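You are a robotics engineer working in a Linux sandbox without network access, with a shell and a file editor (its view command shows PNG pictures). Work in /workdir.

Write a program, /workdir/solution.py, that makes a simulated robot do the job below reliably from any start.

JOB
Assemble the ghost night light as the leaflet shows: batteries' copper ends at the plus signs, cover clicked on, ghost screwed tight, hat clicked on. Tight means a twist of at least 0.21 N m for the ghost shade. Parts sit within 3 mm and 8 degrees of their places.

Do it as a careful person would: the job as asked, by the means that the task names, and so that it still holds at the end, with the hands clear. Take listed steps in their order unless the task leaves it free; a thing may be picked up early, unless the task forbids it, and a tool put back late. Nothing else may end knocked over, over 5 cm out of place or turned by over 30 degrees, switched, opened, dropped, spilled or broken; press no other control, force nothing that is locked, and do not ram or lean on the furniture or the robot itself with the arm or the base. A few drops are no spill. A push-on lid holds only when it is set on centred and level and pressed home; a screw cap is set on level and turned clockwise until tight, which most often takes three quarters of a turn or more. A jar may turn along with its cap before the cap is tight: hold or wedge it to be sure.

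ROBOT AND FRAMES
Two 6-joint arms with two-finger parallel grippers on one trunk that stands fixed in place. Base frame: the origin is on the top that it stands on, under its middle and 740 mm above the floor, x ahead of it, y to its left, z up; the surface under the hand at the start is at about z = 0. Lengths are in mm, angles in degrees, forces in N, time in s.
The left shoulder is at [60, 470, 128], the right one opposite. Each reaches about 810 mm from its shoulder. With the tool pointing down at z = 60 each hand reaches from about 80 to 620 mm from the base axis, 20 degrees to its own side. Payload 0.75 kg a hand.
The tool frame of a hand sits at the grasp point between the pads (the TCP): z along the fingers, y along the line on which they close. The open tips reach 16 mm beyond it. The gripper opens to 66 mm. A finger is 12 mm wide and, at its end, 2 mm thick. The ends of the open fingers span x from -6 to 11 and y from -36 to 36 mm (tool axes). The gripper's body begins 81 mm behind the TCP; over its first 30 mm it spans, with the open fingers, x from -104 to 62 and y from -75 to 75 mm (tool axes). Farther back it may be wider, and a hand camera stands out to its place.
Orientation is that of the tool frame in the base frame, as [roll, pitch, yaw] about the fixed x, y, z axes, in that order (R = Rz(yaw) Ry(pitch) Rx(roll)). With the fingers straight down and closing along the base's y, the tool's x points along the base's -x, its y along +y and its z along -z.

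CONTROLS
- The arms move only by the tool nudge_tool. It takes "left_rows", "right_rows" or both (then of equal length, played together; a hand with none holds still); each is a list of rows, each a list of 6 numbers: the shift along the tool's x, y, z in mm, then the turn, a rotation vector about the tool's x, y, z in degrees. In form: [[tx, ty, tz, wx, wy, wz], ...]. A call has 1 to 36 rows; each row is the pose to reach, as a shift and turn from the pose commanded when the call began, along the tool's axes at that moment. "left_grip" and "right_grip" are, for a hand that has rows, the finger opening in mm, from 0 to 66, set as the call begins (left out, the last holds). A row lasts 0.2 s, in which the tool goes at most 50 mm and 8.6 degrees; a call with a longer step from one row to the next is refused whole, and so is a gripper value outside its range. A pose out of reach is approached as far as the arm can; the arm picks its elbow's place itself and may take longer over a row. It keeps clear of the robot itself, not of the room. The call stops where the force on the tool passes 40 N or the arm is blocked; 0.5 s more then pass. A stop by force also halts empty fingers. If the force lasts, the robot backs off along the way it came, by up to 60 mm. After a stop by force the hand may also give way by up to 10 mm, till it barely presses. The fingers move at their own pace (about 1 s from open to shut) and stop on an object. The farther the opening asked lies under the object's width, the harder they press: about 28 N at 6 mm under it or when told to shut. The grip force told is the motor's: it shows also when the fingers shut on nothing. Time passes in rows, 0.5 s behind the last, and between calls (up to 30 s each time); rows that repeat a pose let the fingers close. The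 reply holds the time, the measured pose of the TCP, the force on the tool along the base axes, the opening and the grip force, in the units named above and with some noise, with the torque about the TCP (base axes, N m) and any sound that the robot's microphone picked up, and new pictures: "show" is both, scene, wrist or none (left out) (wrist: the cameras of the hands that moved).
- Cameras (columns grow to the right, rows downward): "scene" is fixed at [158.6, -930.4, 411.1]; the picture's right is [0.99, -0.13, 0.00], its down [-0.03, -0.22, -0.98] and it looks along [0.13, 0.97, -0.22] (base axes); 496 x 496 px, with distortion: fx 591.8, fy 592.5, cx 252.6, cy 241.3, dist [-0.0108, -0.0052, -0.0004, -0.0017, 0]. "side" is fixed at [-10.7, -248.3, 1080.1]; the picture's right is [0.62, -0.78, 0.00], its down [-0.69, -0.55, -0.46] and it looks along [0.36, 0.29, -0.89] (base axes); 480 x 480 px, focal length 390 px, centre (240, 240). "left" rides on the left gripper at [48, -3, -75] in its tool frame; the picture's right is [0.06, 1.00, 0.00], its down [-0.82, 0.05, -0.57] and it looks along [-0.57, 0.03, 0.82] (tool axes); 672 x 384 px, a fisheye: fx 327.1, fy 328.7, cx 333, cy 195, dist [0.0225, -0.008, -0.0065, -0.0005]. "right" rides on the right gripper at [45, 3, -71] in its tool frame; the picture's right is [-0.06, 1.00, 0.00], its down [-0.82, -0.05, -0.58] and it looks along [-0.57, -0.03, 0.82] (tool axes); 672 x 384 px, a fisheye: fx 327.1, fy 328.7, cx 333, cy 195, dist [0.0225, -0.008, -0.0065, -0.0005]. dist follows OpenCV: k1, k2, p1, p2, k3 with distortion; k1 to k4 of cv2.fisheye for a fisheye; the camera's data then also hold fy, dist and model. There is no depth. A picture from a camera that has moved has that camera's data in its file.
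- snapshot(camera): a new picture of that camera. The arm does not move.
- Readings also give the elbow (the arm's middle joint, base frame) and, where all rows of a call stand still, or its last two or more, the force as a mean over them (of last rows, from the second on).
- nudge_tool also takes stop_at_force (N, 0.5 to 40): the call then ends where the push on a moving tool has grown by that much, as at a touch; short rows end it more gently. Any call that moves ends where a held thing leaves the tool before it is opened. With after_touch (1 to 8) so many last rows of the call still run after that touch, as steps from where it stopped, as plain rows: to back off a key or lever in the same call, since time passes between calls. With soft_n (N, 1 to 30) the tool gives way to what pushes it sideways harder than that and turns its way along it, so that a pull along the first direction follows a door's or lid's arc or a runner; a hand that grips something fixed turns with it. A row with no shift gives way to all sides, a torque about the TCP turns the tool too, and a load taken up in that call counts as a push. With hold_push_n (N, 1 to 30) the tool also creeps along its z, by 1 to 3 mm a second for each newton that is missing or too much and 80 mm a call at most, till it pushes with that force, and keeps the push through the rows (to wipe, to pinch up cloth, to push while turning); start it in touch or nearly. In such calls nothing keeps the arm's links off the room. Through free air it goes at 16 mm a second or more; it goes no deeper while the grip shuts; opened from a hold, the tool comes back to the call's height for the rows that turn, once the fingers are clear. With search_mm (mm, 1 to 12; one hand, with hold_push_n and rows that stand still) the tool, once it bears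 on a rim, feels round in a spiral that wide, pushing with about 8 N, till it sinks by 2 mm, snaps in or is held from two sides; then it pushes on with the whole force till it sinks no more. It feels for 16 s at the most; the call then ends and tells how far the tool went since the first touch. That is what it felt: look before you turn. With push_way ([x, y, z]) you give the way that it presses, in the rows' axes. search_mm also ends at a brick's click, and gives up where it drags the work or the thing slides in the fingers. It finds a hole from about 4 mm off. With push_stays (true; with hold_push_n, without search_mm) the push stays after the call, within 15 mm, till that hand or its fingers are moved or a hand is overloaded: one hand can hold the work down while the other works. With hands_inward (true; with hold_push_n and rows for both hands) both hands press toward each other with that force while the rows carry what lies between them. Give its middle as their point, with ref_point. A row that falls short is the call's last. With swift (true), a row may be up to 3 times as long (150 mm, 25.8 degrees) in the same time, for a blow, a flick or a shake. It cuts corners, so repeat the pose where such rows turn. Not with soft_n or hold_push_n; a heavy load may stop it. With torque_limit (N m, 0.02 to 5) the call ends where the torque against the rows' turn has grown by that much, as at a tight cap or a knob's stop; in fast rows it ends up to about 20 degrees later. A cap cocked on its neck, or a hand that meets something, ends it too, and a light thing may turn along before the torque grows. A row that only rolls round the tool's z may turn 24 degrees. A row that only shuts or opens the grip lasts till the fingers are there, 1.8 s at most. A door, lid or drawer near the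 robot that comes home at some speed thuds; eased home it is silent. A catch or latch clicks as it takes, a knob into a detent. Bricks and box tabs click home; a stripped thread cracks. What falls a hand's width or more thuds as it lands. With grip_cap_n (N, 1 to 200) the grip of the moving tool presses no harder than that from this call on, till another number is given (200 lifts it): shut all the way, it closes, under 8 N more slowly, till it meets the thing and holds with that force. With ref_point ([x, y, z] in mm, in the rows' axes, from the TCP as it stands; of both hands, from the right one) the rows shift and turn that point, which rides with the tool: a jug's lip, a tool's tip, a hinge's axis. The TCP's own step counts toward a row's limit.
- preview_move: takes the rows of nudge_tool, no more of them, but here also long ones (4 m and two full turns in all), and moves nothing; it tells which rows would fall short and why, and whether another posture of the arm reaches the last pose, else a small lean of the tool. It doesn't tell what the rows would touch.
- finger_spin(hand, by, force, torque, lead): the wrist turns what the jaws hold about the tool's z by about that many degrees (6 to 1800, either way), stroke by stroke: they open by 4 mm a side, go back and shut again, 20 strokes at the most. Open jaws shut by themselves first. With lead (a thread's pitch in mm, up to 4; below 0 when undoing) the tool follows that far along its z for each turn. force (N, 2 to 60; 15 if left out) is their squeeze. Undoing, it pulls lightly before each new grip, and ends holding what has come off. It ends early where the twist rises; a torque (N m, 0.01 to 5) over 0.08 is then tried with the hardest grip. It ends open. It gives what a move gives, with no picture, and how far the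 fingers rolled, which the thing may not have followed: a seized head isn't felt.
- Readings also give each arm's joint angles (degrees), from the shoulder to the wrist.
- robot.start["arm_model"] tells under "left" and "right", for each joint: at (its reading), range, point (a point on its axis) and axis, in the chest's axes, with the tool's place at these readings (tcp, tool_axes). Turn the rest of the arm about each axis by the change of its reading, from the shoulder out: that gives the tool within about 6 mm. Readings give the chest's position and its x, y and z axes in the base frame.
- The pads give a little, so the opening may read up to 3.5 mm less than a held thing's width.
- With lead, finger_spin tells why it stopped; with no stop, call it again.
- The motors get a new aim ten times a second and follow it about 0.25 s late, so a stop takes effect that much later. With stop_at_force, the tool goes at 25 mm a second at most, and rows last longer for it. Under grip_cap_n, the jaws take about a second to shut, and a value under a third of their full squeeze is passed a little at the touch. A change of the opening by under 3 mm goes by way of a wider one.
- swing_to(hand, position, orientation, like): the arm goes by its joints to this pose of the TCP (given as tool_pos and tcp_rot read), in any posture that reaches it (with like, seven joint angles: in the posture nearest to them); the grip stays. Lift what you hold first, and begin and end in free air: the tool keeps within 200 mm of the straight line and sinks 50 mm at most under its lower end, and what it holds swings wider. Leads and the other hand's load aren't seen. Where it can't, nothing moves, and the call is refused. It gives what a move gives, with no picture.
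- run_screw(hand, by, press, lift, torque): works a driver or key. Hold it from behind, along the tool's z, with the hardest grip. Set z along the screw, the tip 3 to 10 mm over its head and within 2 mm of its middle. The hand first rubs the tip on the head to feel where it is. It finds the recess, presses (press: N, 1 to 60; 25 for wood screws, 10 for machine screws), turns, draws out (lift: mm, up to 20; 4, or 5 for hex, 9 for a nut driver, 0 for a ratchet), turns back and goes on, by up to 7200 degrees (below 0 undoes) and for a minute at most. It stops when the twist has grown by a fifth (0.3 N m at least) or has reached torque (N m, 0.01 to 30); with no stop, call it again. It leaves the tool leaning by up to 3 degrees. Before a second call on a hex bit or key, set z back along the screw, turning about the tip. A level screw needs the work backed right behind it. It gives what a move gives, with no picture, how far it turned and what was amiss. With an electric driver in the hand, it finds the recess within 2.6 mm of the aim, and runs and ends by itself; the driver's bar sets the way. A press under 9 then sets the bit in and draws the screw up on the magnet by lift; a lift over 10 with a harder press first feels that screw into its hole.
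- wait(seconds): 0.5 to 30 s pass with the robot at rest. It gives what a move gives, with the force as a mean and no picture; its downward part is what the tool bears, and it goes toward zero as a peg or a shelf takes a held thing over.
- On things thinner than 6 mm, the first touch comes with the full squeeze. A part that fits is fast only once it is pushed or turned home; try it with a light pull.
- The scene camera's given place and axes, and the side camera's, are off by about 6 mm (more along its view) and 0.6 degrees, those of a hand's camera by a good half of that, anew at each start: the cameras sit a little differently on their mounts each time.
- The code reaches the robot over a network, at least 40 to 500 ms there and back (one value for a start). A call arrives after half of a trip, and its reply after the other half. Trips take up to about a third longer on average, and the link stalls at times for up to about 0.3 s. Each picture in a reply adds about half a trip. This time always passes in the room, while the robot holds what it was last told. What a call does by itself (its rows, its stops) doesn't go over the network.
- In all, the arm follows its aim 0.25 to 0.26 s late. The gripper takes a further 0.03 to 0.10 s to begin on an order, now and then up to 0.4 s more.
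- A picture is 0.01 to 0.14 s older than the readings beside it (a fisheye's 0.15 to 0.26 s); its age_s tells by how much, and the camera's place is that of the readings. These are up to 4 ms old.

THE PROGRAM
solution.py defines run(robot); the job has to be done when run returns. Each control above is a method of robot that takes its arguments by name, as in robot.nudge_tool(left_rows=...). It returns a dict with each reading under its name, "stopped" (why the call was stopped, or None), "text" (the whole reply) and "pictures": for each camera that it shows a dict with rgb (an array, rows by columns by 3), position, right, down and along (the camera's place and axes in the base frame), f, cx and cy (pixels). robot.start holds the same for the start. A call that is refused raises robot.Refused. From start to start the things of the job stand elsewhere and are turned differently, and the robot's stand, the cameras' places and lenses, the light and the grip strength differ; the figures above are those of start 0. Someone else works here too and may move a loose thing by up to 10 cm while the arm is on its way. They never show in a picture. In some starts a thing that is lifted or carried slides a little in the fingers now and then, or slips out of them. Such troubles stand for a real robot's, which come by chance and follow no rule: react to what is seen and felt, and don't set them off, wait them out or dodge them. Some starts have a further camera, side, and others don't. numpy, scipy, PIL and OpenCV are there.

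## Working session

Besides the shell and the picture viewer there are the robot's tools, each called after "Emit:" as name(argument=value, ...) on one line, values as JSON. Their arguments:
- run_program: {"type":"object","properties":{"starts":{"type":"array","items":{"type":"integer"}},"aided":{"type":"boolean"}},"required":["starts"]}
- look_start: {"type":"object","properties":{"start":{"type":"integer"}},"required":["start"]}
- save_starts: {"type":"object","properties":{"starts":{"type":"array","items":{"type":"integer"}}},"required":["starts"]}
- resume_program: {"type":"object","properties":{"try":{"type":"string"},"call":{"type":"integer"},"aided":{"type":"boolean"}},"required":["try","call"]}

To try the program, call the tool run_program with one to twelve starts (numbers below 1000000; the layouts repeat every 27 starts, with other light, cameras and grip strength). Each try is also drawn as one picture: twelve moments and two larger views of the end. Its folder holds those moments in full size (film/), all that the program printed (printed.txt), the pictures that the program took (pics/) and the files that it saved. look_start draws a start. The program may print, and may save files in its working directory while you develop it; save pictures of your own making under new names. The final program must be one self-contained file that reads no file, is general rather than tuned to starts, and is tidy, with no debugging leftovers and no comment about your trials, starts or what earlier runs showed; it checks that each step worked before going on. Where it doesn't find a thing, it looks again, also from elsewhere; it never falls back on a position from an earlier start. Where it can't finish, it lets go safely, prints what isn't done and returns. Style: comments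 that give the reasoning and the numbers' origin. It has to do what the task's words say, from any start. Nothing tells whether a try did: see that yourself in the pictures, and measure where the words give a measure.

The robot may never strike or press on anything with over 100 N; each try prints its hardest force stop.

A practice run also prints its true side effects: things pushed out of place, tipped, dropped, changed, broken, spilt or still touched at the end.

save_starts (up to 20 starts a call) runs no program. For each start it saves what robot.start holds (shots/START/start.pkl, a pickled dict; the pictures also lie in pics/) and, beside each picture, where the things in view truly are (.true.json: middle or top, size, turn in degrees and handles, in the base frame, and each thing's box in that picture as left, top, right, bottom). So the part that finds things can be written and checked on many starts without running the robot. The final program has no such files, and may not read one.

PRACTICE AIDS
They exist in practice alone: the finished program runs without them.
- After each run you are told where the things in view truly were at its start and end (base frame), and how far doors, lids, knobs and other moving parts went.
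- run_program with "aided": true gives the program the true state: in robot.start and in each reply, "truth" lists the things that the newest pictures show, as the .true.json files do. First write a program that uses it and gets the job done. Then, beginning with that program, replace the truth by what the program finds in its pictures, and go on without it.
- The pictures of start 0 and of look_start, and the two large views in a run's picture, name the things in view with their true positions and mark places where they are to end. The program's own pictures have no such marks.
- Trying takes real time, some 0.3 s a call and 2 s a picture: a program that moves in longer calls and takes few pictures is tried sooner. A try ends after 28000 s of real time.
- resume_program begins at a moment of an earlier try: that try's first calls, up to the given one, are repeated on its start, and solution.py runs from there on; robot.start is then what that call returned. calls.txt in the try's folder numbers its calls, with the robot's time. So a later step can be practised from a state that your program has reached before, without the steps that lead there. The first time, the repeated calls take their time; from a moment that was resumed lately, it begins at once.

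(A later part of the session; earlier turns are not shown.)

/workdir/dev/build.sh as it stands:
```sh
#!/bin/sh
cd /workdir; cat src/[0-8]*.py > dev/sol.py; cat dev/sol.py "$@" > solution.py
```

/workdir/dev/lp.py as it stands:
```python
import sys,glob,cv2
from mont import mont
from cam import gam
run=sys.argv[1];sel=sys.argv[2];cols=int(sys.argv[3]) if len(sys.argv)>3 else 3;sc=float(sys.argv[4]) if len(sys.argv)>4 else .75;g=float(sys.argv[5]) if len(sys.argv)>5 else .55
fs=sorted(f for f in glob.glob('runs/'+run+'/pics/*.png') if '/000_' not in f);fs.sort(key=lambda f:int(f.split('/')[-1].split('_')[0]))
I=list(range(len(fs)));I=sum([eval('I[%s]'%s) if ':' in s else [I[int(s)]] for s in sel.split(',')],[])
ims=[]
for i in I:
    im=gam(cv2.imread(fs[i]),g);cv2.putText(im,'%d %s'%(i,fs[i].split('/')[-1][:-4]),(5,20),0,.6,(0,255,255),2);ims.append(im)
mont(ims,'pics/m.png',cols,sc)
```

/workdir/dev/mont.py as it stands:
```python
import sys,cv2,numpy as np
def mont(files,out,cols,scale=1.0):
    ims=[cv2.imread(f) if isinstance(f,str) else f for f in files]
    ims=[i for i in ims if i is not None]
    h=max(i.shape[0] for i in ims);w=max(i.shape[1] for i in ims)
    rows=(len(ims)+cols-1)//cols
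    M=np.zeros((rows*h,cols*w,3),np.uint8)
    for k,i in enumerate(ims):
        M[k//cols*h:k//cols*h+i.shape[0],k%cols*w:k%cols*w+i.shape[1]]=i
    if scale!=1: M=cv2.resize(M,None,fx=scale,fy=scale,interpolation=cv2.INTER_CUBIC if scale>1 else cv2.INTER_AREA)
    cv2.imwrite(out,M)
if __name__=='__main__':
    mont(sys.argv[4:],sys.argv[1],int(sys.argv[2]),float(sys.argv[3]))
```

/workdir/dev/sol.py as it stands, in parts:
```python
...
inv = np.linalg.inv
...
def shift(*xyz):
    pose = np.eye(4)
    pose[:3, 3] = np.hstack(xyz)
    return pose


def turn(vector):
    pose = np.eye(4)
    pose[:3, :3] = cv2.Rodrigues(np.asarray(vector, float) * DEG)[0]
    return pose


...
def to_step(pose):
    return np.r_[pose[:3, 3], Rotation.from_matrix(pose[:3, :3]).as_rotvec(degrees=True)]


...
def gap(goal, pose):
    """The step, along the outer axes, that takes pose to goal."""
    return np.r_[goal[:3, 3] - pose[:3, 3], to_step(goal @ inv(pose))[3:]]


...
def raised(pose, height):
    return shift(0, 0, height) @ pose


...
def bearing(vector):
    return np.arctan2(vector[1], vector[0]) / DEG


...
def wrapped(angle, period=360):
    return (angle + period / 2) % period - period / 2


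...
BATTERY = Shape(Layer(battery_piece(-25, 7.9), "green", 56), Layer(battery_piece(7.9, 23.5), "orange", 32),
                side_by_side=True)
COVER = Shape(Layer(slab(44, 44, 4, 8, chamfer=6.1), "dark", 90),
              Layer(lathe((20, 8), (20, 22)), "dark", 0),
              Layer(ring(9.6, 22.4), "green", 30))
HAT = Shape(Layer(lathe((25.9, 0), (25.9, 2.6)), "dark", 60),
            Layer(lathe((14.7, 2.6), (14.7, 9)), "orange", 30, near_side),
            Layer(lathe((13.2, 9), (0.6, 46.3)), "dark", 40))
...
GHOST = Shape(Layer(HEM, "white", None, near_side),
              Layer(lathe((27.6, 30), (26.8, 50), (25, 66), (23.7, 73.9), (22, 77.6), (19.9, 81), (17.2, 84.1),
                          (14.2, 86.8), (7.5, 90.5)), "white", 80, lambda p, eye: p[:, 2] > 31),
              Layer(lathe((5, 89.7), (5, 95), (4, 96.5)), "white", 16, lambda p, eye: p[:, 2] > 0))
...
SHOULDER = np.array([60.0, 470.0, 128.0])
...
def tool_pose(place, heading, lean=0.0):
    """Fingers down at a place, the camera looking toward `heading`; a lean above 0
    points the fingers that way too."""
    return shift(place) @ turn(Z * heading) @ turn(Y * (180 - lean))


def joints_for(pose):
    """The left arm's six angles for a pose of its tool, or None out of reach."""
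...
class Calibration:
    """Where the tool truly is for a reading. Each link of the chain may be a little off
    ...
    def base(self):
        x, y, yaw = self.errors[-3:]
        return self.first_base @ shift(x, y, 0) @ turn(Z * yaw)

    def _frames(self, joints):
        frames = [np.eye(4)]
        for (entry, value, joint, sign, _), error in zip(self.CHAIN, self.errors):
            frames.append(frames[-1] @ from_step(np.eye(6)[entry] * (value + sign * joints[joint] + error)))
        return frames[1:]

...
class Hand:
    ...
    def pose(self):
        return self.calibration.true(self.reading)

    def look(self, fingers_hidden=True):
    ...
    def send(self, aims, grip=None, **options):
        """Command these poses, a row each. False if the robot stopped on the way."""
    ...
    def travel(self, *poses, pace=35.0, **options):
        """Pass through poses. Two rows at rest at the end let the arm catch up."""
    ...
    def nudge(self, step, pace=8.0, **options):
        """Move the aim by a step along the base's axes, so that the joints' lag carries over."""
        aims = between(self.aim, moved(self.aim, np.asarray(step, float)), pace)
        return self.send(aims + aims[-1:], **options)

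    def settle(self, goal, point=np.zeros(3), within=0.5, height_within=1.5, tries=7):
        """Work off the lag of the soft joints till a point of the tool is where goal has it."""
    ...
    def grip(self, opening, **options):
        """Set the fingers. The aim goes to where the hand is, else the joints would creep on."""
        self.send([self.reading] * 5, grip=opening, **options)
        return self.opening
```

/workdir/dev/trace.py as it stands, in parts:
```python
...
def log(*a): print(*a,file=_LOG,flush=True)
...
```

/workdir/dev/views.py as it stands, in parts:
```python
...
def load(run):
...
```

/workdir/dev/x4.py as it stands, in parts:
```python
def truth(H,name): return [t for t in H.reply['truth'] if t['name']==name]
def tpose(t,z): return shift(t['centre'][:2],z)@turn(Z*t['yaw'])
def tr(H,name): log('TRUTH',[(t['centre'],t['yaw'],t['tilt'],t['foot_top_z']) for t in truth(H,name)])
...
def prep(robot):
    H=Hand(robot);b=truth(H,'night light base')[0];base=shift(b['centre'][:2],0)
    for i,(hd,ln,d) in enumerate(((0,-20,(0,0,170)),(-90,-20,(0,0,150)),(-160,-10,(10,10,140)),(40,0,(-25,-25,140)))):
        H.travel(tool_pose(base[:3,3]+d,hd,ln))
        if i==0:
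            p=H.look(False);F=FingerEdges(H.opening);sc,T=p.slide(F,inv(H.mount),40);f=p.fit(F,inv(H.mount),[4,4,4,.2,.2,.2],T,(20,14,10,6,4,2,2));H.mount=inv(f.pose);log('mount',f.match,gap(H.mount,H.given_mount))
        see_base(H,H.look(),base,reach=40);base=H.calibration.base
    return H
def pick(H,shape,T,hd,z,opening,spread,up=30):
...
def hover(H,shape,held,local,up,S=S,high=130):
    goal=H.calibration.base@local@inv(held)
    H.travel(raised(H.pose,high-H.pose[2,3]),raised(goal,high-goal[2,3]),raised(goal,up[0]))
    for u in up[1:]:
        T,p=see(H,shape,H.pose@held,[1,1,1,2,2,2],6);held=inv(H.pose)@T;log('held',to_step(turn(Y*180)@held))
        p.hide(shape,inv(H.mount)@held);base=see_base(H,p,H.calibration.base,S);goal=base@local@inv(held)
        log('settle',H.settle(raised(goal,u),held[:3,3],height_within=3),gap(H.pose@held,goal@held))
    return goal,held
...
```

View /workdir/runs/011_start5/film.png

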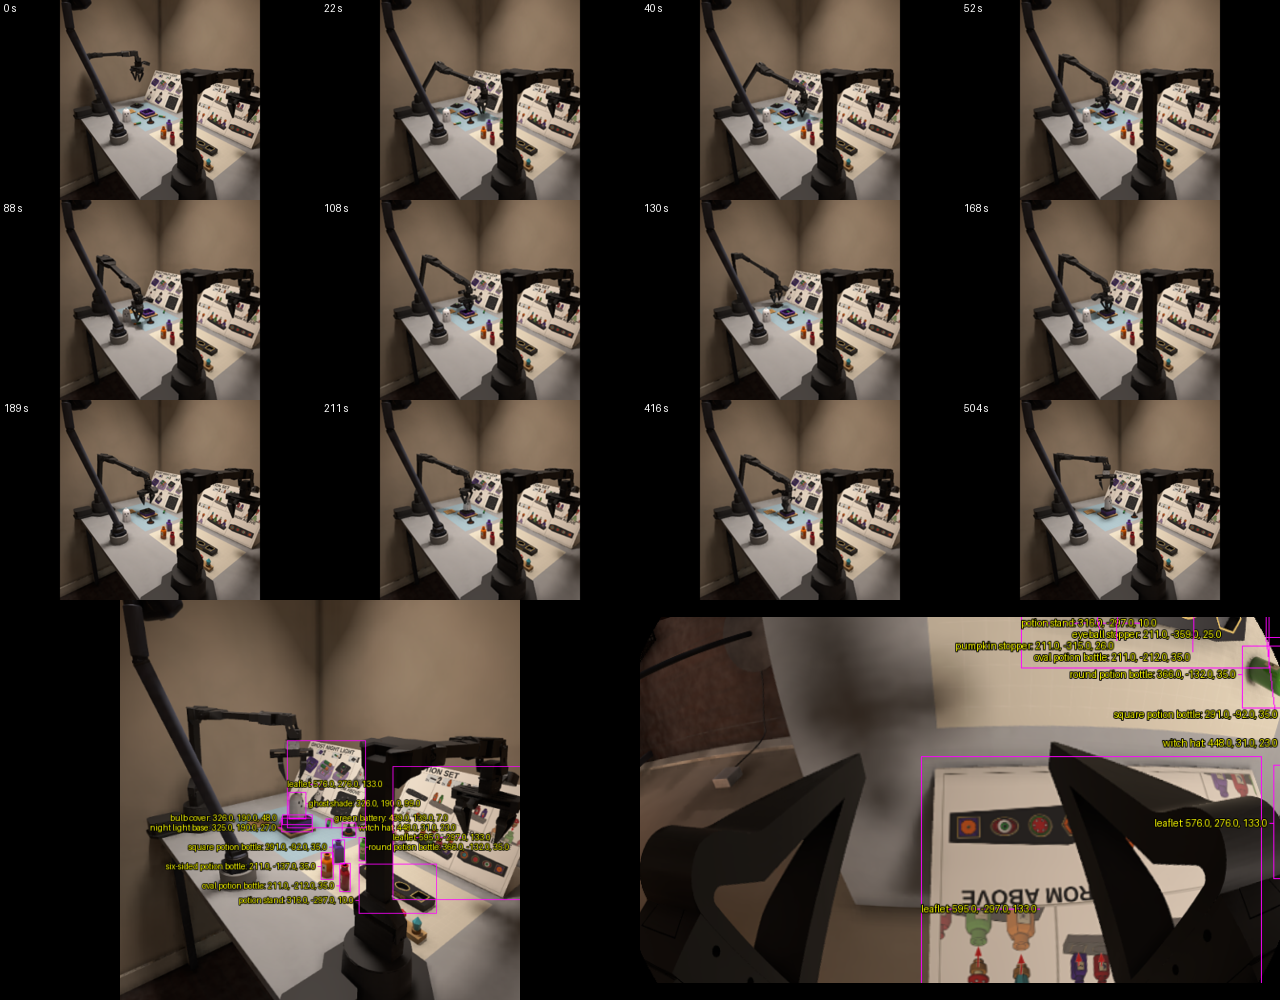

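```bash
cd /workdir && grep -E '^  #(4|5|6|7|8|9|10|11|12|13|14|36|37|4[0-9]) ' runs/011*/log.txt | cut -c1-200; ./py dev/lp.py 011_start5 3:9,13,17:20 3 .8
```

```text
  #5 t196 nudge [-3.1 -3.6 32.   1.1  1.4 -0.1]  @ [149.3, 196.4, 133.7] F [-1 -1  6] Mz -0.02 g 66.0 0.0  
  #6 t197 nudge [ 0.9  1.4  8.5 -0.5  1.2 -0.2]  @ [149.3, 197.4, 125.1] F [-2  1  4] Mz 0.06 g 66.0 0.0  
  #8 t199 nudge [-3.   0.8 49.3 -0.1 -0.2 -0.2]  @ [150.2, 196.5, 76.4] F [-1 -2  5] Mz 0.07 g 66.0 0.1  
  #9 t200 nudge [ 1.7 -0.1  1.2 -0.1  0.2  0.2]  @ [149.8, 198.2, 74.1] F [ 1 -3  5] Mz -0.02 g 66.0 0.0  
  #10 t201 nudge [-0.6 -0.6  8.7  0.  -0.   0.2]  @ [150.0, 197.5, 65.1] F [0 0 7] Mz 0.03 g 66.0 0.0  
  #11 t202 nudge [ 0.8 -0.5 -0.2 -0.1  0.1  0.2]  @ [149.3, 197.8, 64.5] F [ 0 -1  3] Mz 0.01 g 66.0 0.1  
  #13 t204 nudge [-4.   1.7 -8.9 -0.4 -2.6 -0.1] {'left_grip': 0.0} @ [152.2, 197.3, 66.9] F [  5 -12  -4] Mz 0.02 g 51.6 25.8  
  #14 t206 nudge [  0.2   2.1 -62.5  -0.7  -1.1  -0.1]  @ [153.1, 202.0, 125.6] F [ 1 -2 -9] Mz 0.04 g 51.6 25.6  
  #37 t477 nudge [  43.2  103.4  -74.6   -7.2   -2.  -110.4]  @ [260.5, 73.7, 170.2] F [-7 16 -6] Mz -0.08 g 66.0 0.0  
  #40 t480 nudge [-1.   1.9 10.9  0.4 -0.5 -0.1]  @ [262.3, 71.3, 68.0] F [-1 -1  5] Mz -0.01 g 46.0 0.0  
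  #42 t482 nudge [-0.4  1.8 35.5 -0.1  0.1 -0.2]  @ [263.1, 69.7, 32.3] F [ 0 -2  5] Mz 0.02 g 46.0 0.1  
  #43 t483 nudge [ 0.8 -1.7  0.2  0.   0.2  0.2]  @ [262.4, 71.6, 30.5] F [0 0 3] Mz 0.0 g 46.0 0.0  
  #44 t484 nudge [-0.7  0.   8.3 -0.1 -0.   0.2]  @ [262.4, 71.4, 24.1] F [ 2 -3  5] Mz 0.07 g 46.0 0.1  
  #45 t485 nudge [-0.5 -0.3  2.   0.1  0.   0.1]  @ [261.6, 71.2, 21.7] F [0 1 5] Mz 0.06 g 46.0 0.1  
  #47 t487 nudge [-2.1 -1.2 18.6 -0.4  0.4 -0.1] {'left_grip': 0.0} @ [262.1, 68.3, 21.8] F [ 3  0 31] Mz -0.05 g 26.8 26.2  
  #48 t489 nudge [ -0.8   1.2 -60.3  -1.5  -0.4   0.3]  @ [258.0, 73.0, 42.6] F [ 1  0 -8] Mz 0.02 g 26.4 25.8  
```

View /workdir/pics/m.png

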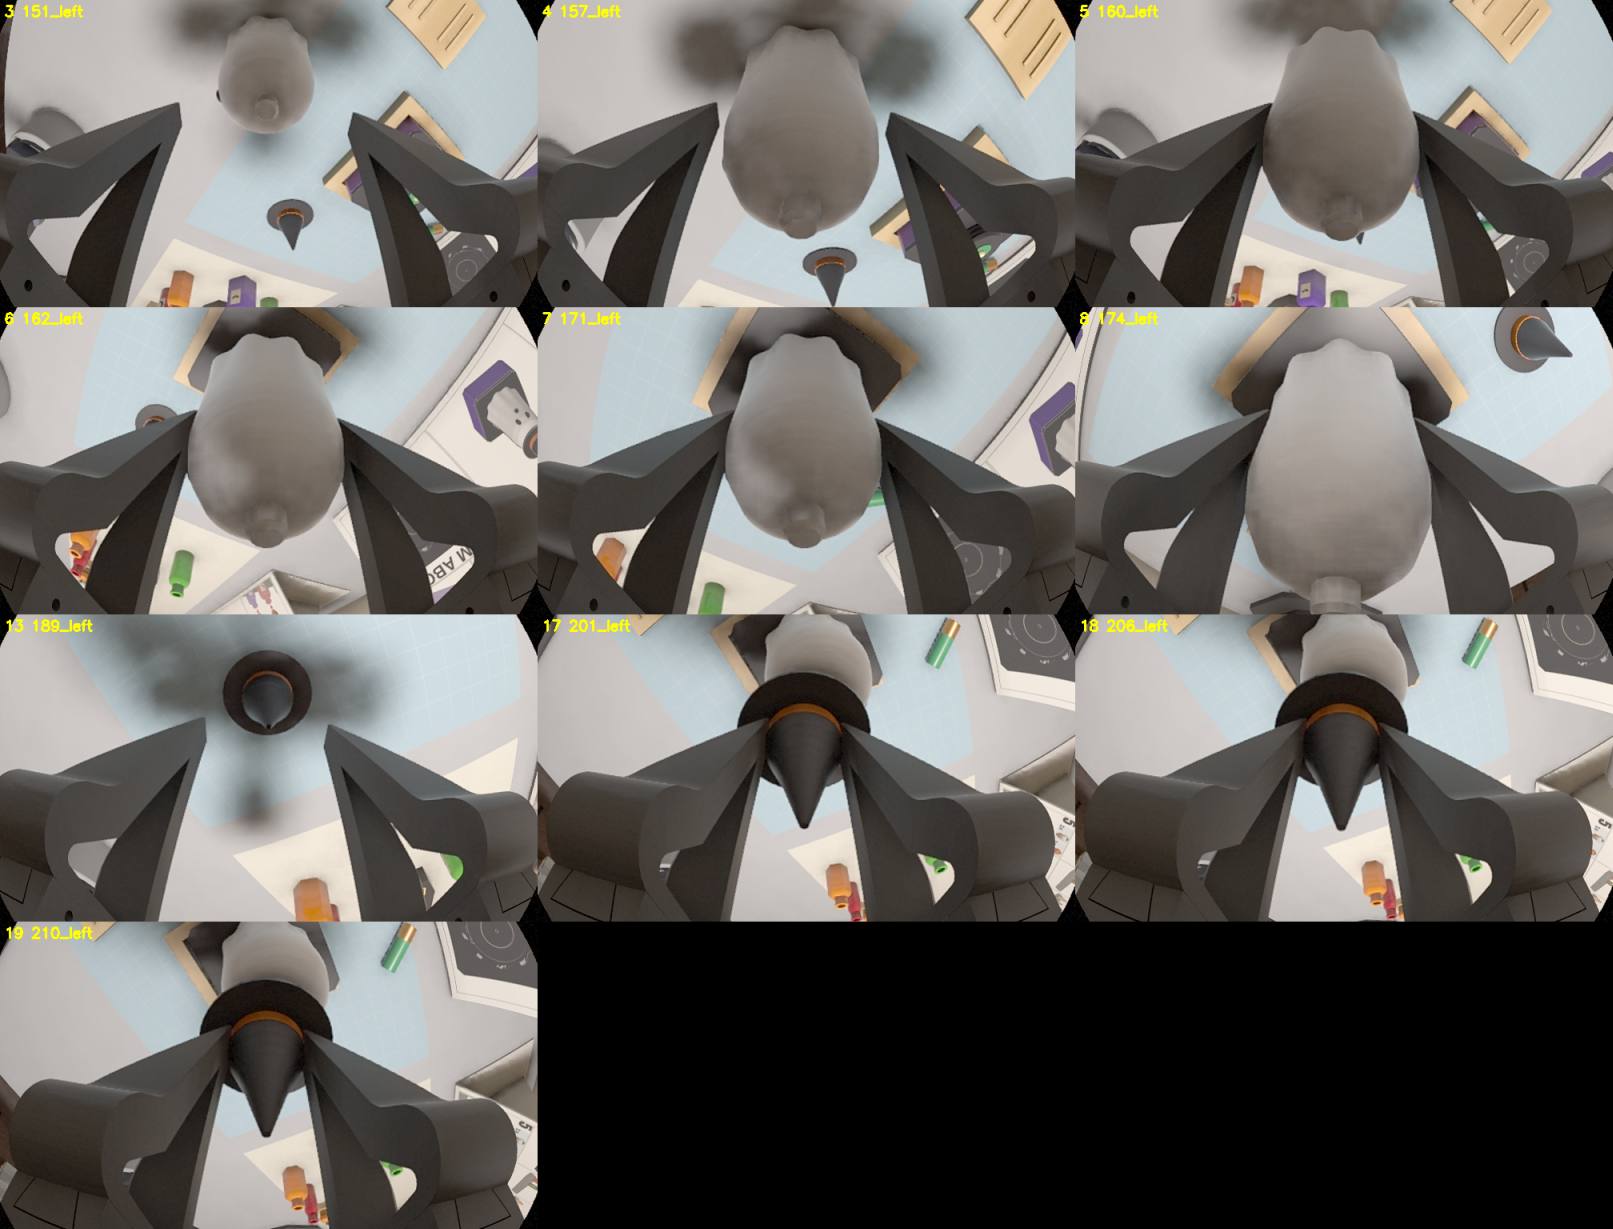

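```bash
cd /workdir
cat > dev/x8.py <<'E'
def toff(H): return H.calibration.base[:3,3]-np.r_[truth(H,'night light base')[0]['centre'][:2],0]
def down(H,goal,name,fmax,step=2.5,n=16):
    for k in range(n):
        e=gap(goal,H.pose)*(H.reply['left_ft_force'][2]<9);e[2]=-step
        H.nudge(e);log('down',gap(H.pose,goal),[(t['centre'],t['tilt']) for t in truth(H,name)],np.round(H.reply['left_ft_force']),H.reply.get('heard',''))
        if H.reply['left_ft_force'][2]>fmax or 'heard' in H.reply:break
def pick2(H,shape,name,i,z0,*a,pre=np.eye(4),**k):
    off=shift(toff(H));T=lambda:off@tpose(truth(H,name)[i],z0)@pre
    H.travel(raised(H.pose,200-H.pose[2,3]),tool_pose((*T()[:2,3],200),a[0](T())))
    return pick(H,shape,T(),*a,**k)
def main(robot):
    global PAD_X;PAD_X=1
    H=prep(robot)
    for i,x in enumerate((-15,15)):
        held=pick2(H,BATTERY,'green battery',i,7.2,lambda T:wrapped(bearing(T[:,0])+45,180)-45,18.5,34,[8,8,1.5,.01,1,10])
        goal,held=hover(H,BATTERY,held,shift(x,0,16)@turn(Z*-90),(50,28,18));down(H,goal,'green battery',25)
        H.grip(22);H.travel(raised(H.pose,60),pace=10);H.look();tr(H,'green battery')
    held=pick2(H,COVER,'bulb cover',0,0,lambda T:wrapped(bearing(T[:,0])+45,180)-45,26,60,[8,8,1.5,2,2,10])
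    goal=min((H.calibration.base@shift(0,0,26)@turn(Z*y)@inv(held) for y in(-90,90)),key=lambda g:abs(joints_for(g)[5]))
    H.travel(raised(H.pose,130-H.pose[2,3]),raised(goal,80),raised(goal,25));H.look()
    H.settle(raised(goal,10),held[:3,3],height_within=2);down(H,goal,'bulb cover',32)
    H.grip(55);H.travel(raised(H.pose,90),pace=10);H.look();tr(H,'bulb cover')
    PAD_X=0
    held=pick2(H,GHOST,'ghost shade',0,0,lambda T:-60,64,66,[8,8,1.5,.3,.3,10],up=60,pre=turn(Z*-81));tr(H,'ghost shade')
    goal=H.calibration.base@shift(0,0,42)@turn(Z*(bearing((H.pose@held)[:,0])))@inv(held)
    H.travel(raised(H.pose,60),raised(goal,70),raised(goal,30));H.look()
    H.settle(raised(goal,12),held[:3,3],height_within=2);down(H,goal,'ghost shade',12)
    H.grip(66);tr(H,'ghost shade')
    c=H.calibration.base[:3,3]+(0,0,103);b=bearing(c-SHOULDER)
    done=False
    for stroke in range(3):
        G=tool_pose(c,b+160);H.travel(G);H.settle(G);H.look();tr(H,'ghost shade');H.grip(0)
        H.nudge([0,0,-4,0,0,0])
        for k in range(16):
            ok=H.send([H.aim@shift(0,0,j*5/120)@turn(Z*j*5) for j in(1,2,3,4,4,4)],torque_limit=.3)
            log('turn',k,H.reply['left_moment'],to_step(inv(H.reading)@H.aim)[5].round(2),[(t['centre'],t['yaw'],t['tilt']) for t in truth(H,'ghost shade')+truth(H,'night light base')],np.round(H.reply['left_ft_force']),H.reply.get('heard',''))
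            if not ok: done=True;break
        if done:
          for k in range(4):
            H.send([H.aim@turn(Z*1)]*3)
            log('tight',k,H.reply['left_moment'],to_step(inv(H.reading)@H.aim)[5].round(2),[(t['centre'],t['yaw'],t['tilt']) for t in truth(H,'ghost shade')+truth(H,'night light base')],np.round(H.reply['left_ft_force']),H.reply.get('heard',''))
        H.grip(66)
        if done:break
    H.travel(raised(H.pose,90),pace=10);H.look();tr(H,'ghost shade')
    held=pick2(H,HAT,'witch hat',0,0,lambda T:-120,20,46,[8,8,1.5,.3,.3,.01],up=45);tr(H,'witch hat')
    goal=H.calibration.base@shift(0,0,39+88)@turn(Z*(bearing((H.pose@held)[:,0])))@inv(held)
    H.travel(raised(H.pose,130),raised(goal,60),raised(goal,35));H.look()
    H.settle(raised(goal,14),held[:3,3],height_within=2);H.look();down(H,goal,'witch hat',25)
    H.look();H.grip(46);H.travel(raised(H.pose,70),pace=10);H.look();tr(H,'witch hat');tr(H,'ghost shade')
E
dev/build.sh dev/trace.py dev/x4.py dev/x8.py
```

```text
(no output)
```

Emit:
run_program(starts=[10], aided=true)

```text
start 10: the program ran to its end; ended at 494 s after 289 calls; force stops 0; side effects: none; picture: runs/012_start10/film.png
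truly, at the start (base frame, mm): green battery middle [187.0, 131.0, 7.0], turned 36.0 degrees; green battery middle [264.0, 7.0, 7.0], turned 119.0 degrees; bulb cover middle [326.0, 381.0, 11.0], turned 29.0 degrees; ghost shade middle [372.0, 30.0, 48.0], turned 146.0 degrees; witch hat middle [189.0, 9.0, 23.0], turned -74.0 degrees; potion stand middle [316.0, -297.0, 10.0], turned -90.0 degrees; eyeball stopper middle [211.0, -359.0, 25.0], turned -90.0 degrees; leaflet middle [595.0, -297.0, 133.0], turned -90.0 degrees; pumpkin stopper middle [211.0, -315.0, 26.0], turned -90.0 degrees; night light base middle [311.0, 183.0, 15.0], turned -90.0 degrees; oval potion bottle middle [211.0, -212.0, 35.0], turned -110.0 degrees; round potion bottle middle [366.0, -132.0, 35.0], turned -70.0 degrees; leaflet middle [604.0, 286.0, 133.0], turned -84.0 degrees; six-sided potion bottle middle [211.0, -137.0, 35.0], turned -75.0 degrees; square potion bottle middle [291.0, -92.0, 35.0], turned -115.0 degrees
truly, at the end (base frame, mm): green battery middle [295.0, 182.0, 16.0], turned -90.0 degrees; green battery middle [326.0, 182.0, 17.0], turned -90.0 degrees; bulb cover middle [311.0, 182.0, 37.0], turned -90.0 degrees; ghost shade middle [311.0, 182.0, 84.0], turned 163.0 degrees; witch hat middle [163.0, 64.0, 23.0], turned -74.0 degrees; night light base middle [310.0, 182.0, 15.0], turned -90.0 degrees; potion stand middle [316.0, -297.0, 10.0], turned -90.0 degrees; eyeball stopper middle [211.0, -359.0, 25.0], turned -90.0 degrees; leaflet middle [595.0, -297.0, 133.0], turned -90.0 degrees; pumpkin stopper middle [211.0, -315.0, 26.0], turned -90.0 degrees; leaflet middle [604.0, 286.0, 133.0], turned -84.0 degrees; square potion bottle middle [291.0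, -92.0, 35.0], turned -115.0 degrees; oval potion bottle middle [211.0, -212.0, 35.0], turned -110.0 degrees; round potion bottle middle [366.0, -132.0, 35.0], turned -70.0 degrees; six-sided potion bottle middle [211.0, -137.0, 35.0], turned -75.0 degrees
```

```bash
cd /workdir && grep -v -E '^  #' runs/012*/log.txt | sed 's/\.0\b//g; s/  */ /g' | cut -c1-220; grep stopped runs/012*/log.txt | cut -c1-400
```

```text
mount 0.90625 [-0. -4.7 4.5 -0.3 -0.2 0.1]
base 1 [ 5.6 17.3 -1.7 3.7 -0.1 -4. ] 1 1
base 2 [-0.2 3.5 0.9 1.2 0. 0.2] 0.99 1
base 3 [ 0.6 -0.1 -0.1 0.1 -0.2 -0. ] 1 0.99
base 4 [-0.3 -0.2 0.1 0.2 0. 0.1] 0.99 0.97
see 5 [-0.4 2.9 -1.8 0.5 -0.7 -2. ] 0.97 1
see 6 [ 0.1 -0.1 0.3 0.3 -0.4 -0. ] 0.9 1
see 7 [-1.6 -1.6 3.1 -0.5 0.7 0.1] 0.99 1
held [-5.2 -0.8 -8.3 0. -0.1 0.3]
see 8 [-0. 0.4 1. 0.6 0.1 -0.1] 0.83 0.68
held [-4.8 0. -7.3 0.6 -0.4 0.2]
see 9 [ 0.7 1.1 -0.2 1.1 0.1 0.2] 1 0.69
held [-4.8 -0. -7.1 0.3 0.6 0.3]
base 9 [ 0.2 -0.4 0.1 0.3 -0. 0.1] 0.98 0.42
settle True [ 0.2 -0.4 27.7 0.4 -0.2 0.3]
see 10 [ 0.7 1.4 -1. -1. 0.2 -0. ] 0.94 0.68
held [-4.8 0. -7.1 0.1 -0.6 0.3]
base 10 [ 0.1 -0.3 0.4 -0.5 -0.2 0.2] 0.86 0.42
settle True [ 0.1 -0.4 16.8 -0.3 0.2 0.2]
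down [ 0.1 0.8 14. 0.3 0.3 0.2] [([297, 184, 28], 2), ([264, 7, 7], 0)] [-1. 2. 4.] 
down [ 1.1 -0.5 12.2 -0.2 -0.3 -0. ] [([298, 183, 26], 1), ([264, 7, 7], 0)] [ 3. -2. 6.] 
down [ 0.2 -0.1 11. 0. -0.2 0. ] [([297, 183, 25], 1), ([264, 7, 7], 0)] [ 3. -2. 6.] 
down [-0.3 -0.8 8.6 0. -0.1 0. ] [([297, 182, 23], 1), ([264, 7, 7], 0)] [ 2. -2. 8.] 
down [-0.3 -0.8 7.5 -0.1 -0.2 0. ] [([297, 182, 22], 1), ([264, 7, 7], 0)] [ 1. -2. 10.] 
down [-0.9 -0.5 4.6 0.1 -0. 0.1] [([296, 183, 19], 2), ([264, 7, 7], 0)] [-3. 5. 6.] 
down [-0.6 -0.8 2.7 -0. 0.2 -0.4] [([297, 183, 17], 2), ([264, 7, 7], 0)] [-2. 1. 9.] snap
TRUTH [([296, 183, 17], -90, 2, [9, 24]), ([264, 7, 7], 119, 0, [0, 15])]
see 12 [-3.1 0. -1.3 -0. -0. -1.3] 0.99 1
see 13 [ 0.2 -1. -0.6 -0.7 -0.4 -0.3] 0.83 1
see 14 [-1.2 1.6 3.4 1.1 0.6 0.5] 0.79 1
held [ -2.9 0.3 -10.2 -0.3 -0.5 -179.2]
see 15 [ 0.3 0.2 0.5 1.2 0.3 -0.2] 0.94 0.66
held [ -2.5 0. -9.6 -2.2 -0.1 -179.5]
see 16 [ 0.8 -0.5 -0.6 0.1 -0.1 -0.2] 0.88 0.64
held [ -2.6 0. -9.7 -2. -0.5 -179.7]
base 16 [-0.5 -0.4 -0.3 -0.2 0.2 -0.1] 0.99 0.49
settle False [ 1. -0.2 26.1 -0.1 -0. -0.2]
see 17 [ 0.8 -0.4 0. 0.5 0. 0.1] 0.8 0.64
held [ -2.4 0.1 -9.9 -1.2 -0.4 -179.6]
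base 17 [-0.6 -0.3 -0. -0.1 0.5 -0. ] 0.96 0.43
settle True [ 0.2 -0.2 19.9 -0.6 -0.4 0. ]
down [-1.9 1.7 15.4 0.1 0.4 -0. ] [([296, 183, 17], 2), ([325, 184, 30], 1)] [-8. 9. 0.] 
down [-0.5 0.7 13.4 0.2 0.4 -0.1] [([296, 183, 17], 2), ([326, 183, 28], 1)] [-6. 6. 3.] 
down [ 2.1 -1.5 13.1 -0.5 -0.3 0.4] [([296, 182, 17], 2), ([329, 181, 27], 1)] [-1. 2. 5.] 
down [ 1.6 -0.4 10.4 0.1 -0.4 -0. ] [([296, 182, 17], 2), ([329, 182, 25], 1)] [-1. 1. 4.] 
down [ 0.7 0. 8.6 0.2 -0.1 -0. ] [([296, 182, 17], 2), ([327, 182, 23], 1)] [ 1. -1. 7.] 
down [0.1 0. 7.3 0.2 0. 0. ] [([296, 182, 17], 2), ([327, 182, 22], 1)] [1. 0. 8.] 
down [-0. -0.1 5.4 -0. -0.1 -0.1] [([296, 182, 17], 2), ([327, 182, 20], 1)] [-0. 1. 10.] 
down [-0.2 0.2 3.4 -0.1 -0.1 -0.1] [([296, 182, 17], 2), ([327, 182, 17], 0)] [ 1. 1. 11.] snap
TRUTH [([296, 182, 17], -90, 2, [9, 24]), ([327, 182, 17], -90, 1, [10, 25])]
see 19 [ 4.6 0.2 0.6 0.2 -0. -0.9] 1 0.9
see 20 [-0.2 0.2 0.6 0. -0.1 -0. ] 0.99 0.75
see 21 [ 0.3 -2. -0.3 0.1 0. -0.1] 0.9 0.69
held [ -0.8 -1.4 -24.9 0.2 -0.3 0. ]
see 22 [-1.8 0.7 0.4 0.1 0.2 0.2] 0.9 0.64
held [ -1.9 0.1 -24.6 0.3 -0.2 0.2]
down [ 0.8 -0.8 8.5 -0.2 -0.1 0. ] [([313, 184, 45], 0)] [0. 0. 1.] 
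down [ 1.9 -1.7 8.4 -0.5 -0.3 0. ] [([314, 183, 45], 1)] [ 5. -6. 3.] 
down [ 0.6 0.1 6.8 -0.2 -0.2 0. ] [([313, 184, 43], 0)] [-1. -0. 2.] 
down [ 0.5 0.1 6.6 -0.2 -0.2 0.1] [([312, 184, 43], 0)] [ 3. -2. 6.] 
down [-0. 0.4 5.2 -0.1 0. 0.2] [([312, 184, 41], 0)] [0. 2. 4.] 
down [ 0.1 0.3 4.8 0. -0.1 0.2] [([312, 184, 41], 0)] [-1. 1. 9.] 
down [ 0.1 -0.3 4. 0. -0.2 0.1] [([312, 184, 40], 1)] [-2. 4. 10.] 
down [-0.2 -1. 0.2 0.1 0. -0.1] [([312, 183, 36], 0)] [-0. 1. 10.] snap
TRUTH [([312, 183, 36], -90, 0, [26, 47])]
see 25 [-1.6 -1.3 -2. -0.1 -0.1 -0.9] 0.84 1
see 26 [-0.4 0.2 0.8 -0.2 -0.2 0.2] 0.73 1
see 27 [ 0.2 0.2 1.1 -0. -0. -0. ] 0.7 1
held [ 9.3 -0.1 -60.9 -1.1 -0.3 126.2]
see 28 [-1.5 6.3 0.3 -0.3 -0.1 -1.6] 0.76 0.78
held [ 3.7 0.3 -61.3 -1.5 -0.4 124.7]
TRUTH [([366, 48, 83], 142, 2, [34, 133])]
down [ 0.1 -0.8 10.3 -0.1 -0. -0.2] [([312, 183, 100], 0)] [ 1. -3. 2.] 
down [ 1.3 -1.1 10. -0.4 -0.3 -0.1] [([313, 183, 100], 1)] [ 3. -4. 5.] 
down [-0.1 0.9 5.6 -0.2 -0.1 0.2] [([311, 185, 96], 0)] [ 3. -5. 5.] 
down [-0.2 1.1 4.2 0. 0.1 0.2] [([311, 185, 94], 0)] [-3. 4. 2.] 
down [-0.1 0.6 2.1 0.1 0.2 0. ] [([311, 184, 92], 1)] [-2. 5. 3.] 
down [ 0.3 -0.3 0.5 0.1 0.2 -0.1] [([312, 183, 90], 0)] [-2. 3. 5.] 
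down [ 0.4 -0.7 0.3 0. 0.1 -0.1] [([312, 183, 90], 0)] [ 1. -2. 17.] 
TRUTH [([312, 183, 90], 141, 0, [42, 138])]
TRUTH [([312, 183, 90], 142, 0, [42, 138])]
turn 0 [0.11, 0.32, 0.14] -2.08 [([313, 184, 91], 120, 1), ([312, 184, 16], -90, 1)] [ 2. -13. 9.] 
turn 1 [0.07, 0.23, 0.09] -1.85 [([312, 184, 90], 101, 1), ([312, 184, 16], -90, 1)] [ -0. -12. 9.] 
turn 2 [0.24, 0.29, 0.08] -2.03 [([312, 184, 90], 80, 1), ([312, 184, 16], -90, 1)] [ -0. -12. 9.] 
turn 3 [-0.04, 0.13, 0.08] -2.13 [([312, 184, 90], 60, 1), ([312, 184, 16], -90, 1)] [-4. -9. 6.] 
turn 4 [-0.23, 0.12, 0.15] -1.95 [([312, 184, 90], 41, 1), ([312, 184, 16], -90, 1)] [-5. -4. 5.] 
turn 5 [0.13, 0.36, 0.11] -2.27 [([313, 184, 90], 20, 1), ([312, 184, 16], -90, 1)] [-3. -9. 7.] 
turn 6 [0.12, 0.42, 0.03] -2.19 [([313, 184, 89], 0, 1), ([312, 184, 16], -90, 1)] [-3. -8. 7.] 
turn 7 [-0.26, 0.2, 0.02] -2.2 [([312, 184, 89], -20, 0), ([312, 184, 15], -90, 0)] [-6. -4. 3.] 
turn 8 [0.15, 0.53, 0.08] -1.9 [([312, 184, 88], -39, 0), ([312, 184, 15], -90, 0)] [-2. -8. 7.] 
turn 9 [0.2, 0.95, 0.11] -1.78 [([311, 184, 88], -59, 0), ([312, 184, 15], -90, 0)] [-1. -9. 7.] 
turn 10 [0.25, 1.09, 0.19] -1.95 [([311, 185, 88], -79, 1), ([312, 184, 16], -90, 1)] [ 0. -10. 10.] 
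turn 11 [0.19, 0.67, 0.2] -1.83 [([312, 185, 88], -99, 1), ([312, 184, 16], -90, 1)] [-1. -6. 8.] 
turn 12 [0.09, 0.47, 0.24] -1.72 [([312, 185, 88], -119, 1), ([312, 184, 16], -90, 1)] [-0. -9. 8.] 
turn 13 [-0.29, 0.26, 0.14] -1.63 [([312, 186, 88], -139, 1), ([312, 184, 16], -90, 1)] [-3. -4. 4.] 
turn 14 [-0.11, 0.32, 0.13] -1.74 [([312, 186, 88], -159, 1), ([312, 184, 16], -90, 1)] [-2. -7. 5.] 
turn 15 [-0.1, 0.32, 0.05] -1.77 [([312, 186, 88], -179, 1), ([312, 184, 16], -90, 1)] [-3. -6. 5.] 
TRUTH [([312, 183, 88], -62, 0, [40, 136])]
turn 0 [0.29, 0.39, 0.05] -1.98 [([312, 184, 88], -84, 1), ([312, 184, 15], -90, 1)] [ 2. -15. 12.] 
turn 1 [0.25, 0.45, 0.09] -2.45 [([312, 184, 88], -105, 1), ([312, 184, 15], -90, 1)] [ -0. -13. 10.] 
turn 2 [0.05, 0.34, 0.08] -2.23 [([312, 185, 88], -124, 1), ([312, 184, 15], -90, 1)] [ 0. -13. 8.] 
turn 3 [0.13, 0.5, 0.18] -1.93 [([312, 185, 88], -144, 1), ([312, 184, 16], -90, 1)] [ 2. -13. 9.] 
turn 4 [0.05, 0.36, 0.14] -1.74 [([312, 185, 87], -164, 1), ([312, 184, 16], -90, 1)] [-2. -9. 7.] 
turn 5 [-0.05, 0.21, 0.07] -2.26 [([312, 185, 87], 176, 1), ([312, 184, 16], -90, 1)] [-3. -8. 6.] 
turn 6 [-0.12, 0.29, 0.06] -1.99 [([312, 185, 87], 156, 1), ([312, 184, 16], -90, 1)] [-2. -6. 5.] 
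turn 7 [-0.15, 0.21, 0.04] -2.3 [([312, 185, 87], 135, 1), ([312, 184, 16], -90, 1)] [-4. -8. 4.] 
turn 8 [0.02, 0.54, 0.11] -1.7 [([312, 185, 87], 116, 1), ([312, 184, 16], -90, 1)] [-4. -6. 7.] 
turn 9 [-0.19, 0.35, 0.07] -2.08 [([312, 185, 86], 96, 1), ([312, 184, 16], -90, 1)] [-6. -3. 5.] 
turn 10 [0.04, 0.48, 0.13] -1.95 [([312, 185, 86], 76, 1), ([312, 184, 16], -90, 1)] [-2. -8. 8.] 
turn 11 [-0.21, 0.27, 0.15] -1.93 [([312, 186, 86], 56, 1), ([312, 184, 16], -90, 1)] [-3. -6. 5.] 
turn 12 [-0.01, 0.34, 0.2] -1.92 [([312, 186, 86], 36, 1), ([312, 184, 16], -90, 1)] [ 2. -9. 8.] 
turn 13 [-0.16, 0.16, 0.11] -1.72 [([312, 186, 86], 16, 2), ([312, 184, 16], -90, 1)] [-2. -8. 5.] 
turn 14 [-0.05, 0.34, 0.09] -1.84 [([312, 186, 86], -4, 2), ([312, 184, 16], -90, 1)] [ 1. -10. 6.] 
turn 15 [-0.05, 0.28, 0.05] -2.07 [([312, 186, 86], -24, 2), ([312, 184, 16], -90, 2)] [-2. -9. 5.] 
TRUTH [([311, 184, 86], 123, 0, [38, 134])]
turn 0 [0.3, 0.26, 0.07] -2.17 [([312, 185, 86], 102, 1), ([312, 184, 16], -90, 1)] [ -0. -12. 8.] 
turn 1 [0.34, 0.37, 0.04] -2.14 [([312, 185, 86], 82, 1), ([312, 184, 16], -90, 1)] [ 0. -13. 10.] 
turn 2 [0.32, 0.33, 0.07] -1.93 [([312, 185, 86], 62, 1), ([312, 184, 16], -90, 1)] [ 0. -14. 10.] 
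turn 3 [0.16, 0.37, 0.14] -1.93 [([312, 185, 86], 42, 1), ([312, 184, 16], -90, 1)] [ -3. -10. 8.] 
turn 4 [0.23, 0.33, 0.12] -2.15 [([312, 185, 86], 22, 1), ([312, 184, 16], -90, 1)] [-3. -8. 9.] 
turn 5 [-0.11, 0.24, 0.19] -2.18 [([312, 185, 85], 2, 1), ([312, 184, 15], -90, 0)] [-4. -6. 7.] pop
turn 6 [0.19, 0.53, 0.2] -1.69 [([312, 185, 85], -18, 1), ([312, 184, 15], -90, 0)] [-1. -8. 10.] 
turn 7 [0.05, 0.53, 0.15] -1.9 [([313, 185, 85], -38, 1), ([312, 184, 15], -90, 0)] [-3. -6. 7.] 
turn 8 [-0.07, 0.36, 0.1] -2.09 [([313, 185, 85], -58, 1), ([312, 184, 15], -90, 0)] [-4. -5. 6.] 
turn 9 [-0.14, 0.31, 0.16] -1.87 [([313, 185, 85], -78, 1), ([312, 184, 15], -90, 0)] [-4. -3. 6.] 
turn 10 [-0.13, 0.06, 0.09] -1.74 [([313, 186, 85], -98, 2), ([312, 184, 15], -90, 0)] [-5. -1. 4.] 
turn 11 [-0.04, 0.11, 0.11] -1.92 [([313, 186, 85], -118, 2), ([312, 184, 15], -90, 0)] [-6. -1. 4.] 
turn 12 [0.16, 0.2, 0.08] -2.02 [([313, 186, 85], -138, 2), ([312, 184, 15], -90, 0)] [ 1. -10. 8.] 
turn 13 [-0.19, 0.19, 0.16] -1.62 [([313, 186, 84], -158, 2), ([312, 184, 15], -90, 0)] [-2. -5. 5.] 
turn 14 [-0.14, 0.29, 0.1] -1.74 [([313, 186, 84], -178, 2), ([312, 184, 16], -90, 1)] [-1. -7. 5.] 
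turn 15 [-0.27, 0.29, 0.17] -1.16 [([313, 186, 84], 163, 1), ([312, 184, 16], -90, 1)] [-1. -9. 4.] 
TRUTH [([312, 184, 84], 163, 0, [36, 132])]
see 34 [-3.1 3.4 -0.9 -0. -0. -0. ] 0.99 1
see 35 [ 2. -8. -0.9 0.1 0. 0. ] 0.14 1
see 36 [-0.3 1.6 -0.1 0. 0. 0. ] 0.05 0.85
held [ 5.2 13.8 -17.8 -0.2 -0.2 47.9]
see 37 [-1.2 3.6 -0.5 -1. -0.3 -0.3] 0.05 0.5
held [ 4.6 10.4 -18.5 0.2 -1.2 47.6]
TRUTH [([163, 64, 23], -74, 0, [0, 46])]
down [ 0.5 -0.3 12.7 0.2 0.2 0.3] [([163, 64, 23], 0)] [-8. 11. -4.] 
down [ 1.4 -1.5 12.7 -0.1 -0.2 0.2] [([163, 64, 23], 0)] [ 3. -3. 5.] 
down [ 0.6 -1.1 9.2 -0. -0.1 -0.1] [([163, 64, 23], 0)] [ 4. -2. 4.] 
down [-0.4 0.1 6. 0.2 0. -0.2] [([163, 64, 23], 0)] [ 5. -4. 6.] 
down [-0.5 0.2 4.4 0. -0. -0.2] [([163, 64, 23], 0)] [ 4. -4. 5.] 
down [-0.5 0.2 4.1 0.1 -0. 0.2] [([163, 64, 23], 0)] [ 1. -2. 5.] 
down [-0.3 -0.5 2.6 -0.3 -0.1 0.1] [([163, 64, 23], 0)] [ 1. -2. 6.] 
down [-0.2 -0.5 -0.2 -0.2 0. 0.2] [([163, 64, 23], 0)] [ 1. -3. 7.] 
down [ 0.4 0.3 -1.8 -0.1 0.1 -0.3] [([163, 64, 23], 0)] [ 2. -2. 6.] 
down [ 1.2 1.1 -4.7 0.1 -0.3 0.3] [([163, 64, 23], 0)] [ 4. -3. 8.] 
down [ 0.6 0.2 -5.4 -0.1 -0.2 -0.1] [([163, 64, 23], 0)] [ 2. -2. 10.] 
down [ 0.8 0. -5.7 -0.2 -0.4 -0.1] [([163, 64, 23], 0)] [ 6. -6. 20.] 
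down [ 0.8 -0.2 -5.8 -0.4 -0.5 -0.1] [([163, 64, 23], 0)] [ 4. -6. 22.] 
down [ 1.2 -0.3 -5.7 -0.6 -0.7 -0.1] [([163, 64, 23], 0)] [ 3. -4. 25.] 
down [ 1.4 -0.6 -5.8 -0.9 -0.8 -0.1] [([163, 64, 23], 0)] [ 3. -4. 29.] 
TRUTH [([163, 64, 23], -74, 0, [0, 46])]
TRUTH [([311, 182, 84], 163, 0, [36, 132])]
```

```bash
cd /workdir && cat > dev/jac.py <<'E'
from t import *
def frames(q):
    C=Calibration();F=C._frames(q);return [F[i] for i in (5,6,8,10,11,12)],F[-1]
def jac(q):
    F,T=frames(q);A=[-F[0][:3,2],F[1][:3,1],F[2][:3,1],-F[3][:3,2],F[4][:3,1],-F[5][:3,2]]
    return np.array([np.r_[np.cross(a,T[:3,3]-f[:3,3])/1000,a] for a,f in zip(A,F)])
def plot(series,W=520,Hh=330):
    ims=[]
    for title,x,y in series:
        im=np.full((Hh,W,3),255,np.uint8);x=np.array(x);y=np.array(y);x0,x1,y0,y1=x.min(),x.max(),y.min(),y.max()
        f=lambda a,b:(int(20+(a-x0)/(x1-x0+1e-9)*(W-40)),int(Hh-20-(b-y0)/(y1-y0+1e-9)*(Hh-50)))
        cv2.line(im,f(x0,0),f(x1,0),(180,180,180));cv2.line(im,f(0,y0),f(0,y1),(180,180,180))
        for k,(a,b) in enumerate(zip(x,y)): cv2.circle(im,f(a,b),2,(int(255*k/len(x)),0,int(255-255*k/len(x))),-1)
        cv2.putText(im,'%s x[%.2f %.2f] y[%.2f %.2f]'%(title,x0,x1,y0,y1),(5,18),0,.5,(0,0,0),1);ims.append(im)
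    mont(ims,'pics/m.png',3)
E
cat > /tmp/a.py <<'E'
from jac import *
M=pickle.load(open('runs/012_start10/mov.pkl','rb'))
L=[];Tq=[];D=[]
for r0,a0,t0,aims,r1,t1,ok,F,Mo in M:
    q=joints_for(r1);L.append(joints_for(aims[-1])-q);Tq.append(jac(q)@np.r_[F,Mo]);D.append(q-joints_for(r0))
L,Tq,D=map(np.array,(L,Tq,D))
plot([('lag/tau%d'%(j+1),L[:,j],Tq[:,j]) for j in range(6)]+[('move/lag%d'%(j+1),np.arcsinh(D[:,j]*3),L[:,j]) for j in range(6)])
for j in range(6): print(np.polyfit(L[:,j],Tq[:,j],1))
E
./py /tmp/a.py; grep -n -A16 'see 26' runs/012*/log.txt | cut -c1-150
```

```text
163:see 26 [-0.4  0.2  0.8 -0.2 -0.2  0.2] 0.73 1.0
164-  #124 t202 nudge [-3.4 -2.4 47.6  0.2 -0.1  0.3]  @ [376.5, 33.3, 73.5] F [-1  1  4] Mz 0.01 g 65.9 0.0  
165-  #125 t203 nudge [ 1.5  1.5  1.2 -0.3 -0.3  0.4]  @ [376.6, 34.7, 67.3] F [  7 -10   4] Mz 0.07 g 65.9 0.0  
166-  #126 t205 nudge [ 0.7  1.  -5.2 -0.  -0.3  0.1]  @ [375.5, 37.0, 63.2] F [  8 -13   2] Mz 0.0 g 65.9 0.0  
167-  #127 t206 nudge [-1.7  1.  -9.5 -0.1 -0.9  0. ]  @ [376.1, 36.9, 65.2] F [ 3 -5 -4] Mz 0.01 g 65.9 0.1  
168-  #128 t208 nudge [-1.5  0.5 -7.5 -0.1 -0.9 -0. ]  @ [376.0, 36.5, 66.3] F [ 1 -2 -8] Mz -0.03 g 65.9 0.1  
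169-  #129 t209 nudge [-1.4  0.7 -6.3 -0.1 -0.7  0. ]  @ [377.7, 34.6, 74.0] F [  8 -12  -3] Mz 0.04 g 65.9 0.0  
170-  #130 t210 nudge [ 1.  -0.3  1.5  0.1  0.2 -0.4]  @ [377.7, 34.5, 75.1] F [-4  5 -8] Mz -0.07 g 65.9 0.0  
171-  #131 t212 nudge [ 1.1 -0.8 12.6  0.1  0.2 -0.2]  @ [378.3, 34.9, 66.6] F [ 16 -23   0] Mz -0.01 g 65.9 0.1  
172-  #132 t213 nudge [ 1.1 -1.1  4.2  0.1  0.7 -0. ]  @ [378.3, 35.1, 66.7] F [ 10 -13   0] Mz 0.0 g 65.9 0.0  
173-  #133 t214 nudge [ 0.9 -1.2  4.3 -0.   0.6  0.4]  @ [378.0, 35.4, 66.4] F [ 11 -15   2] Mz -0.03 g 65.9 0.1  
174-  #134 t216 nudge [ 0.4 -1.1  4.  -0.   0.5  0.4]  @ [376.6, 35.5, 66.3] F [ 6 -7  2] Mz 0.02 g 65.9 0.0  
175-  #135 t217 nudge [-0.4  0.1  3.8  0.1  0.3  0. ]  @ [376.5, 35.4, 65.7] F [ 1 -1  3] Mz -0.03 g 65.9 0.1  
176-  #136 t218 nudge [-0.4  0.3  3.3  0.1  0.4  0.1]  @ [375.9, 36.2, 64.0] F [-11  17  -1] Mz 0.04 g 65.9 0.1  
177-  #137 t220 nudge [-1.3  0.5  1.4  0.1 -0.1 -0.3]  @ [376.0, 35.7, 62.6] F [-14  20  -2] Mz 0.01 g 65.9 0.1  
178-see 27 [ 0.2  0.2  1.1 -0.  -0.  -0. ] 0.7 1.0
179-  #139 t222 nudge [12.9  3.1  1.  -0.8  0.5  2. ] {'left_grip': 0.0} @ [372.8, 43.3, 59.5] F [  9 -17   6] Mz 0.09 g 51.8 29.0  Traceback (most recent call last):
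  File "/tmp/a.py", line 5, in <module>
    q=joints_for(r1);L.append(joints_for(aims[-1])-q);Tq.append(jac(q)@np.r_[F,Mo]);D.append(q-joints_for(r0))
                              ~~~~~~~~~~~~~~~~~~~~^~
TypeError: unsupported operand type(s) for -: 'NoneType' and 'float'
```

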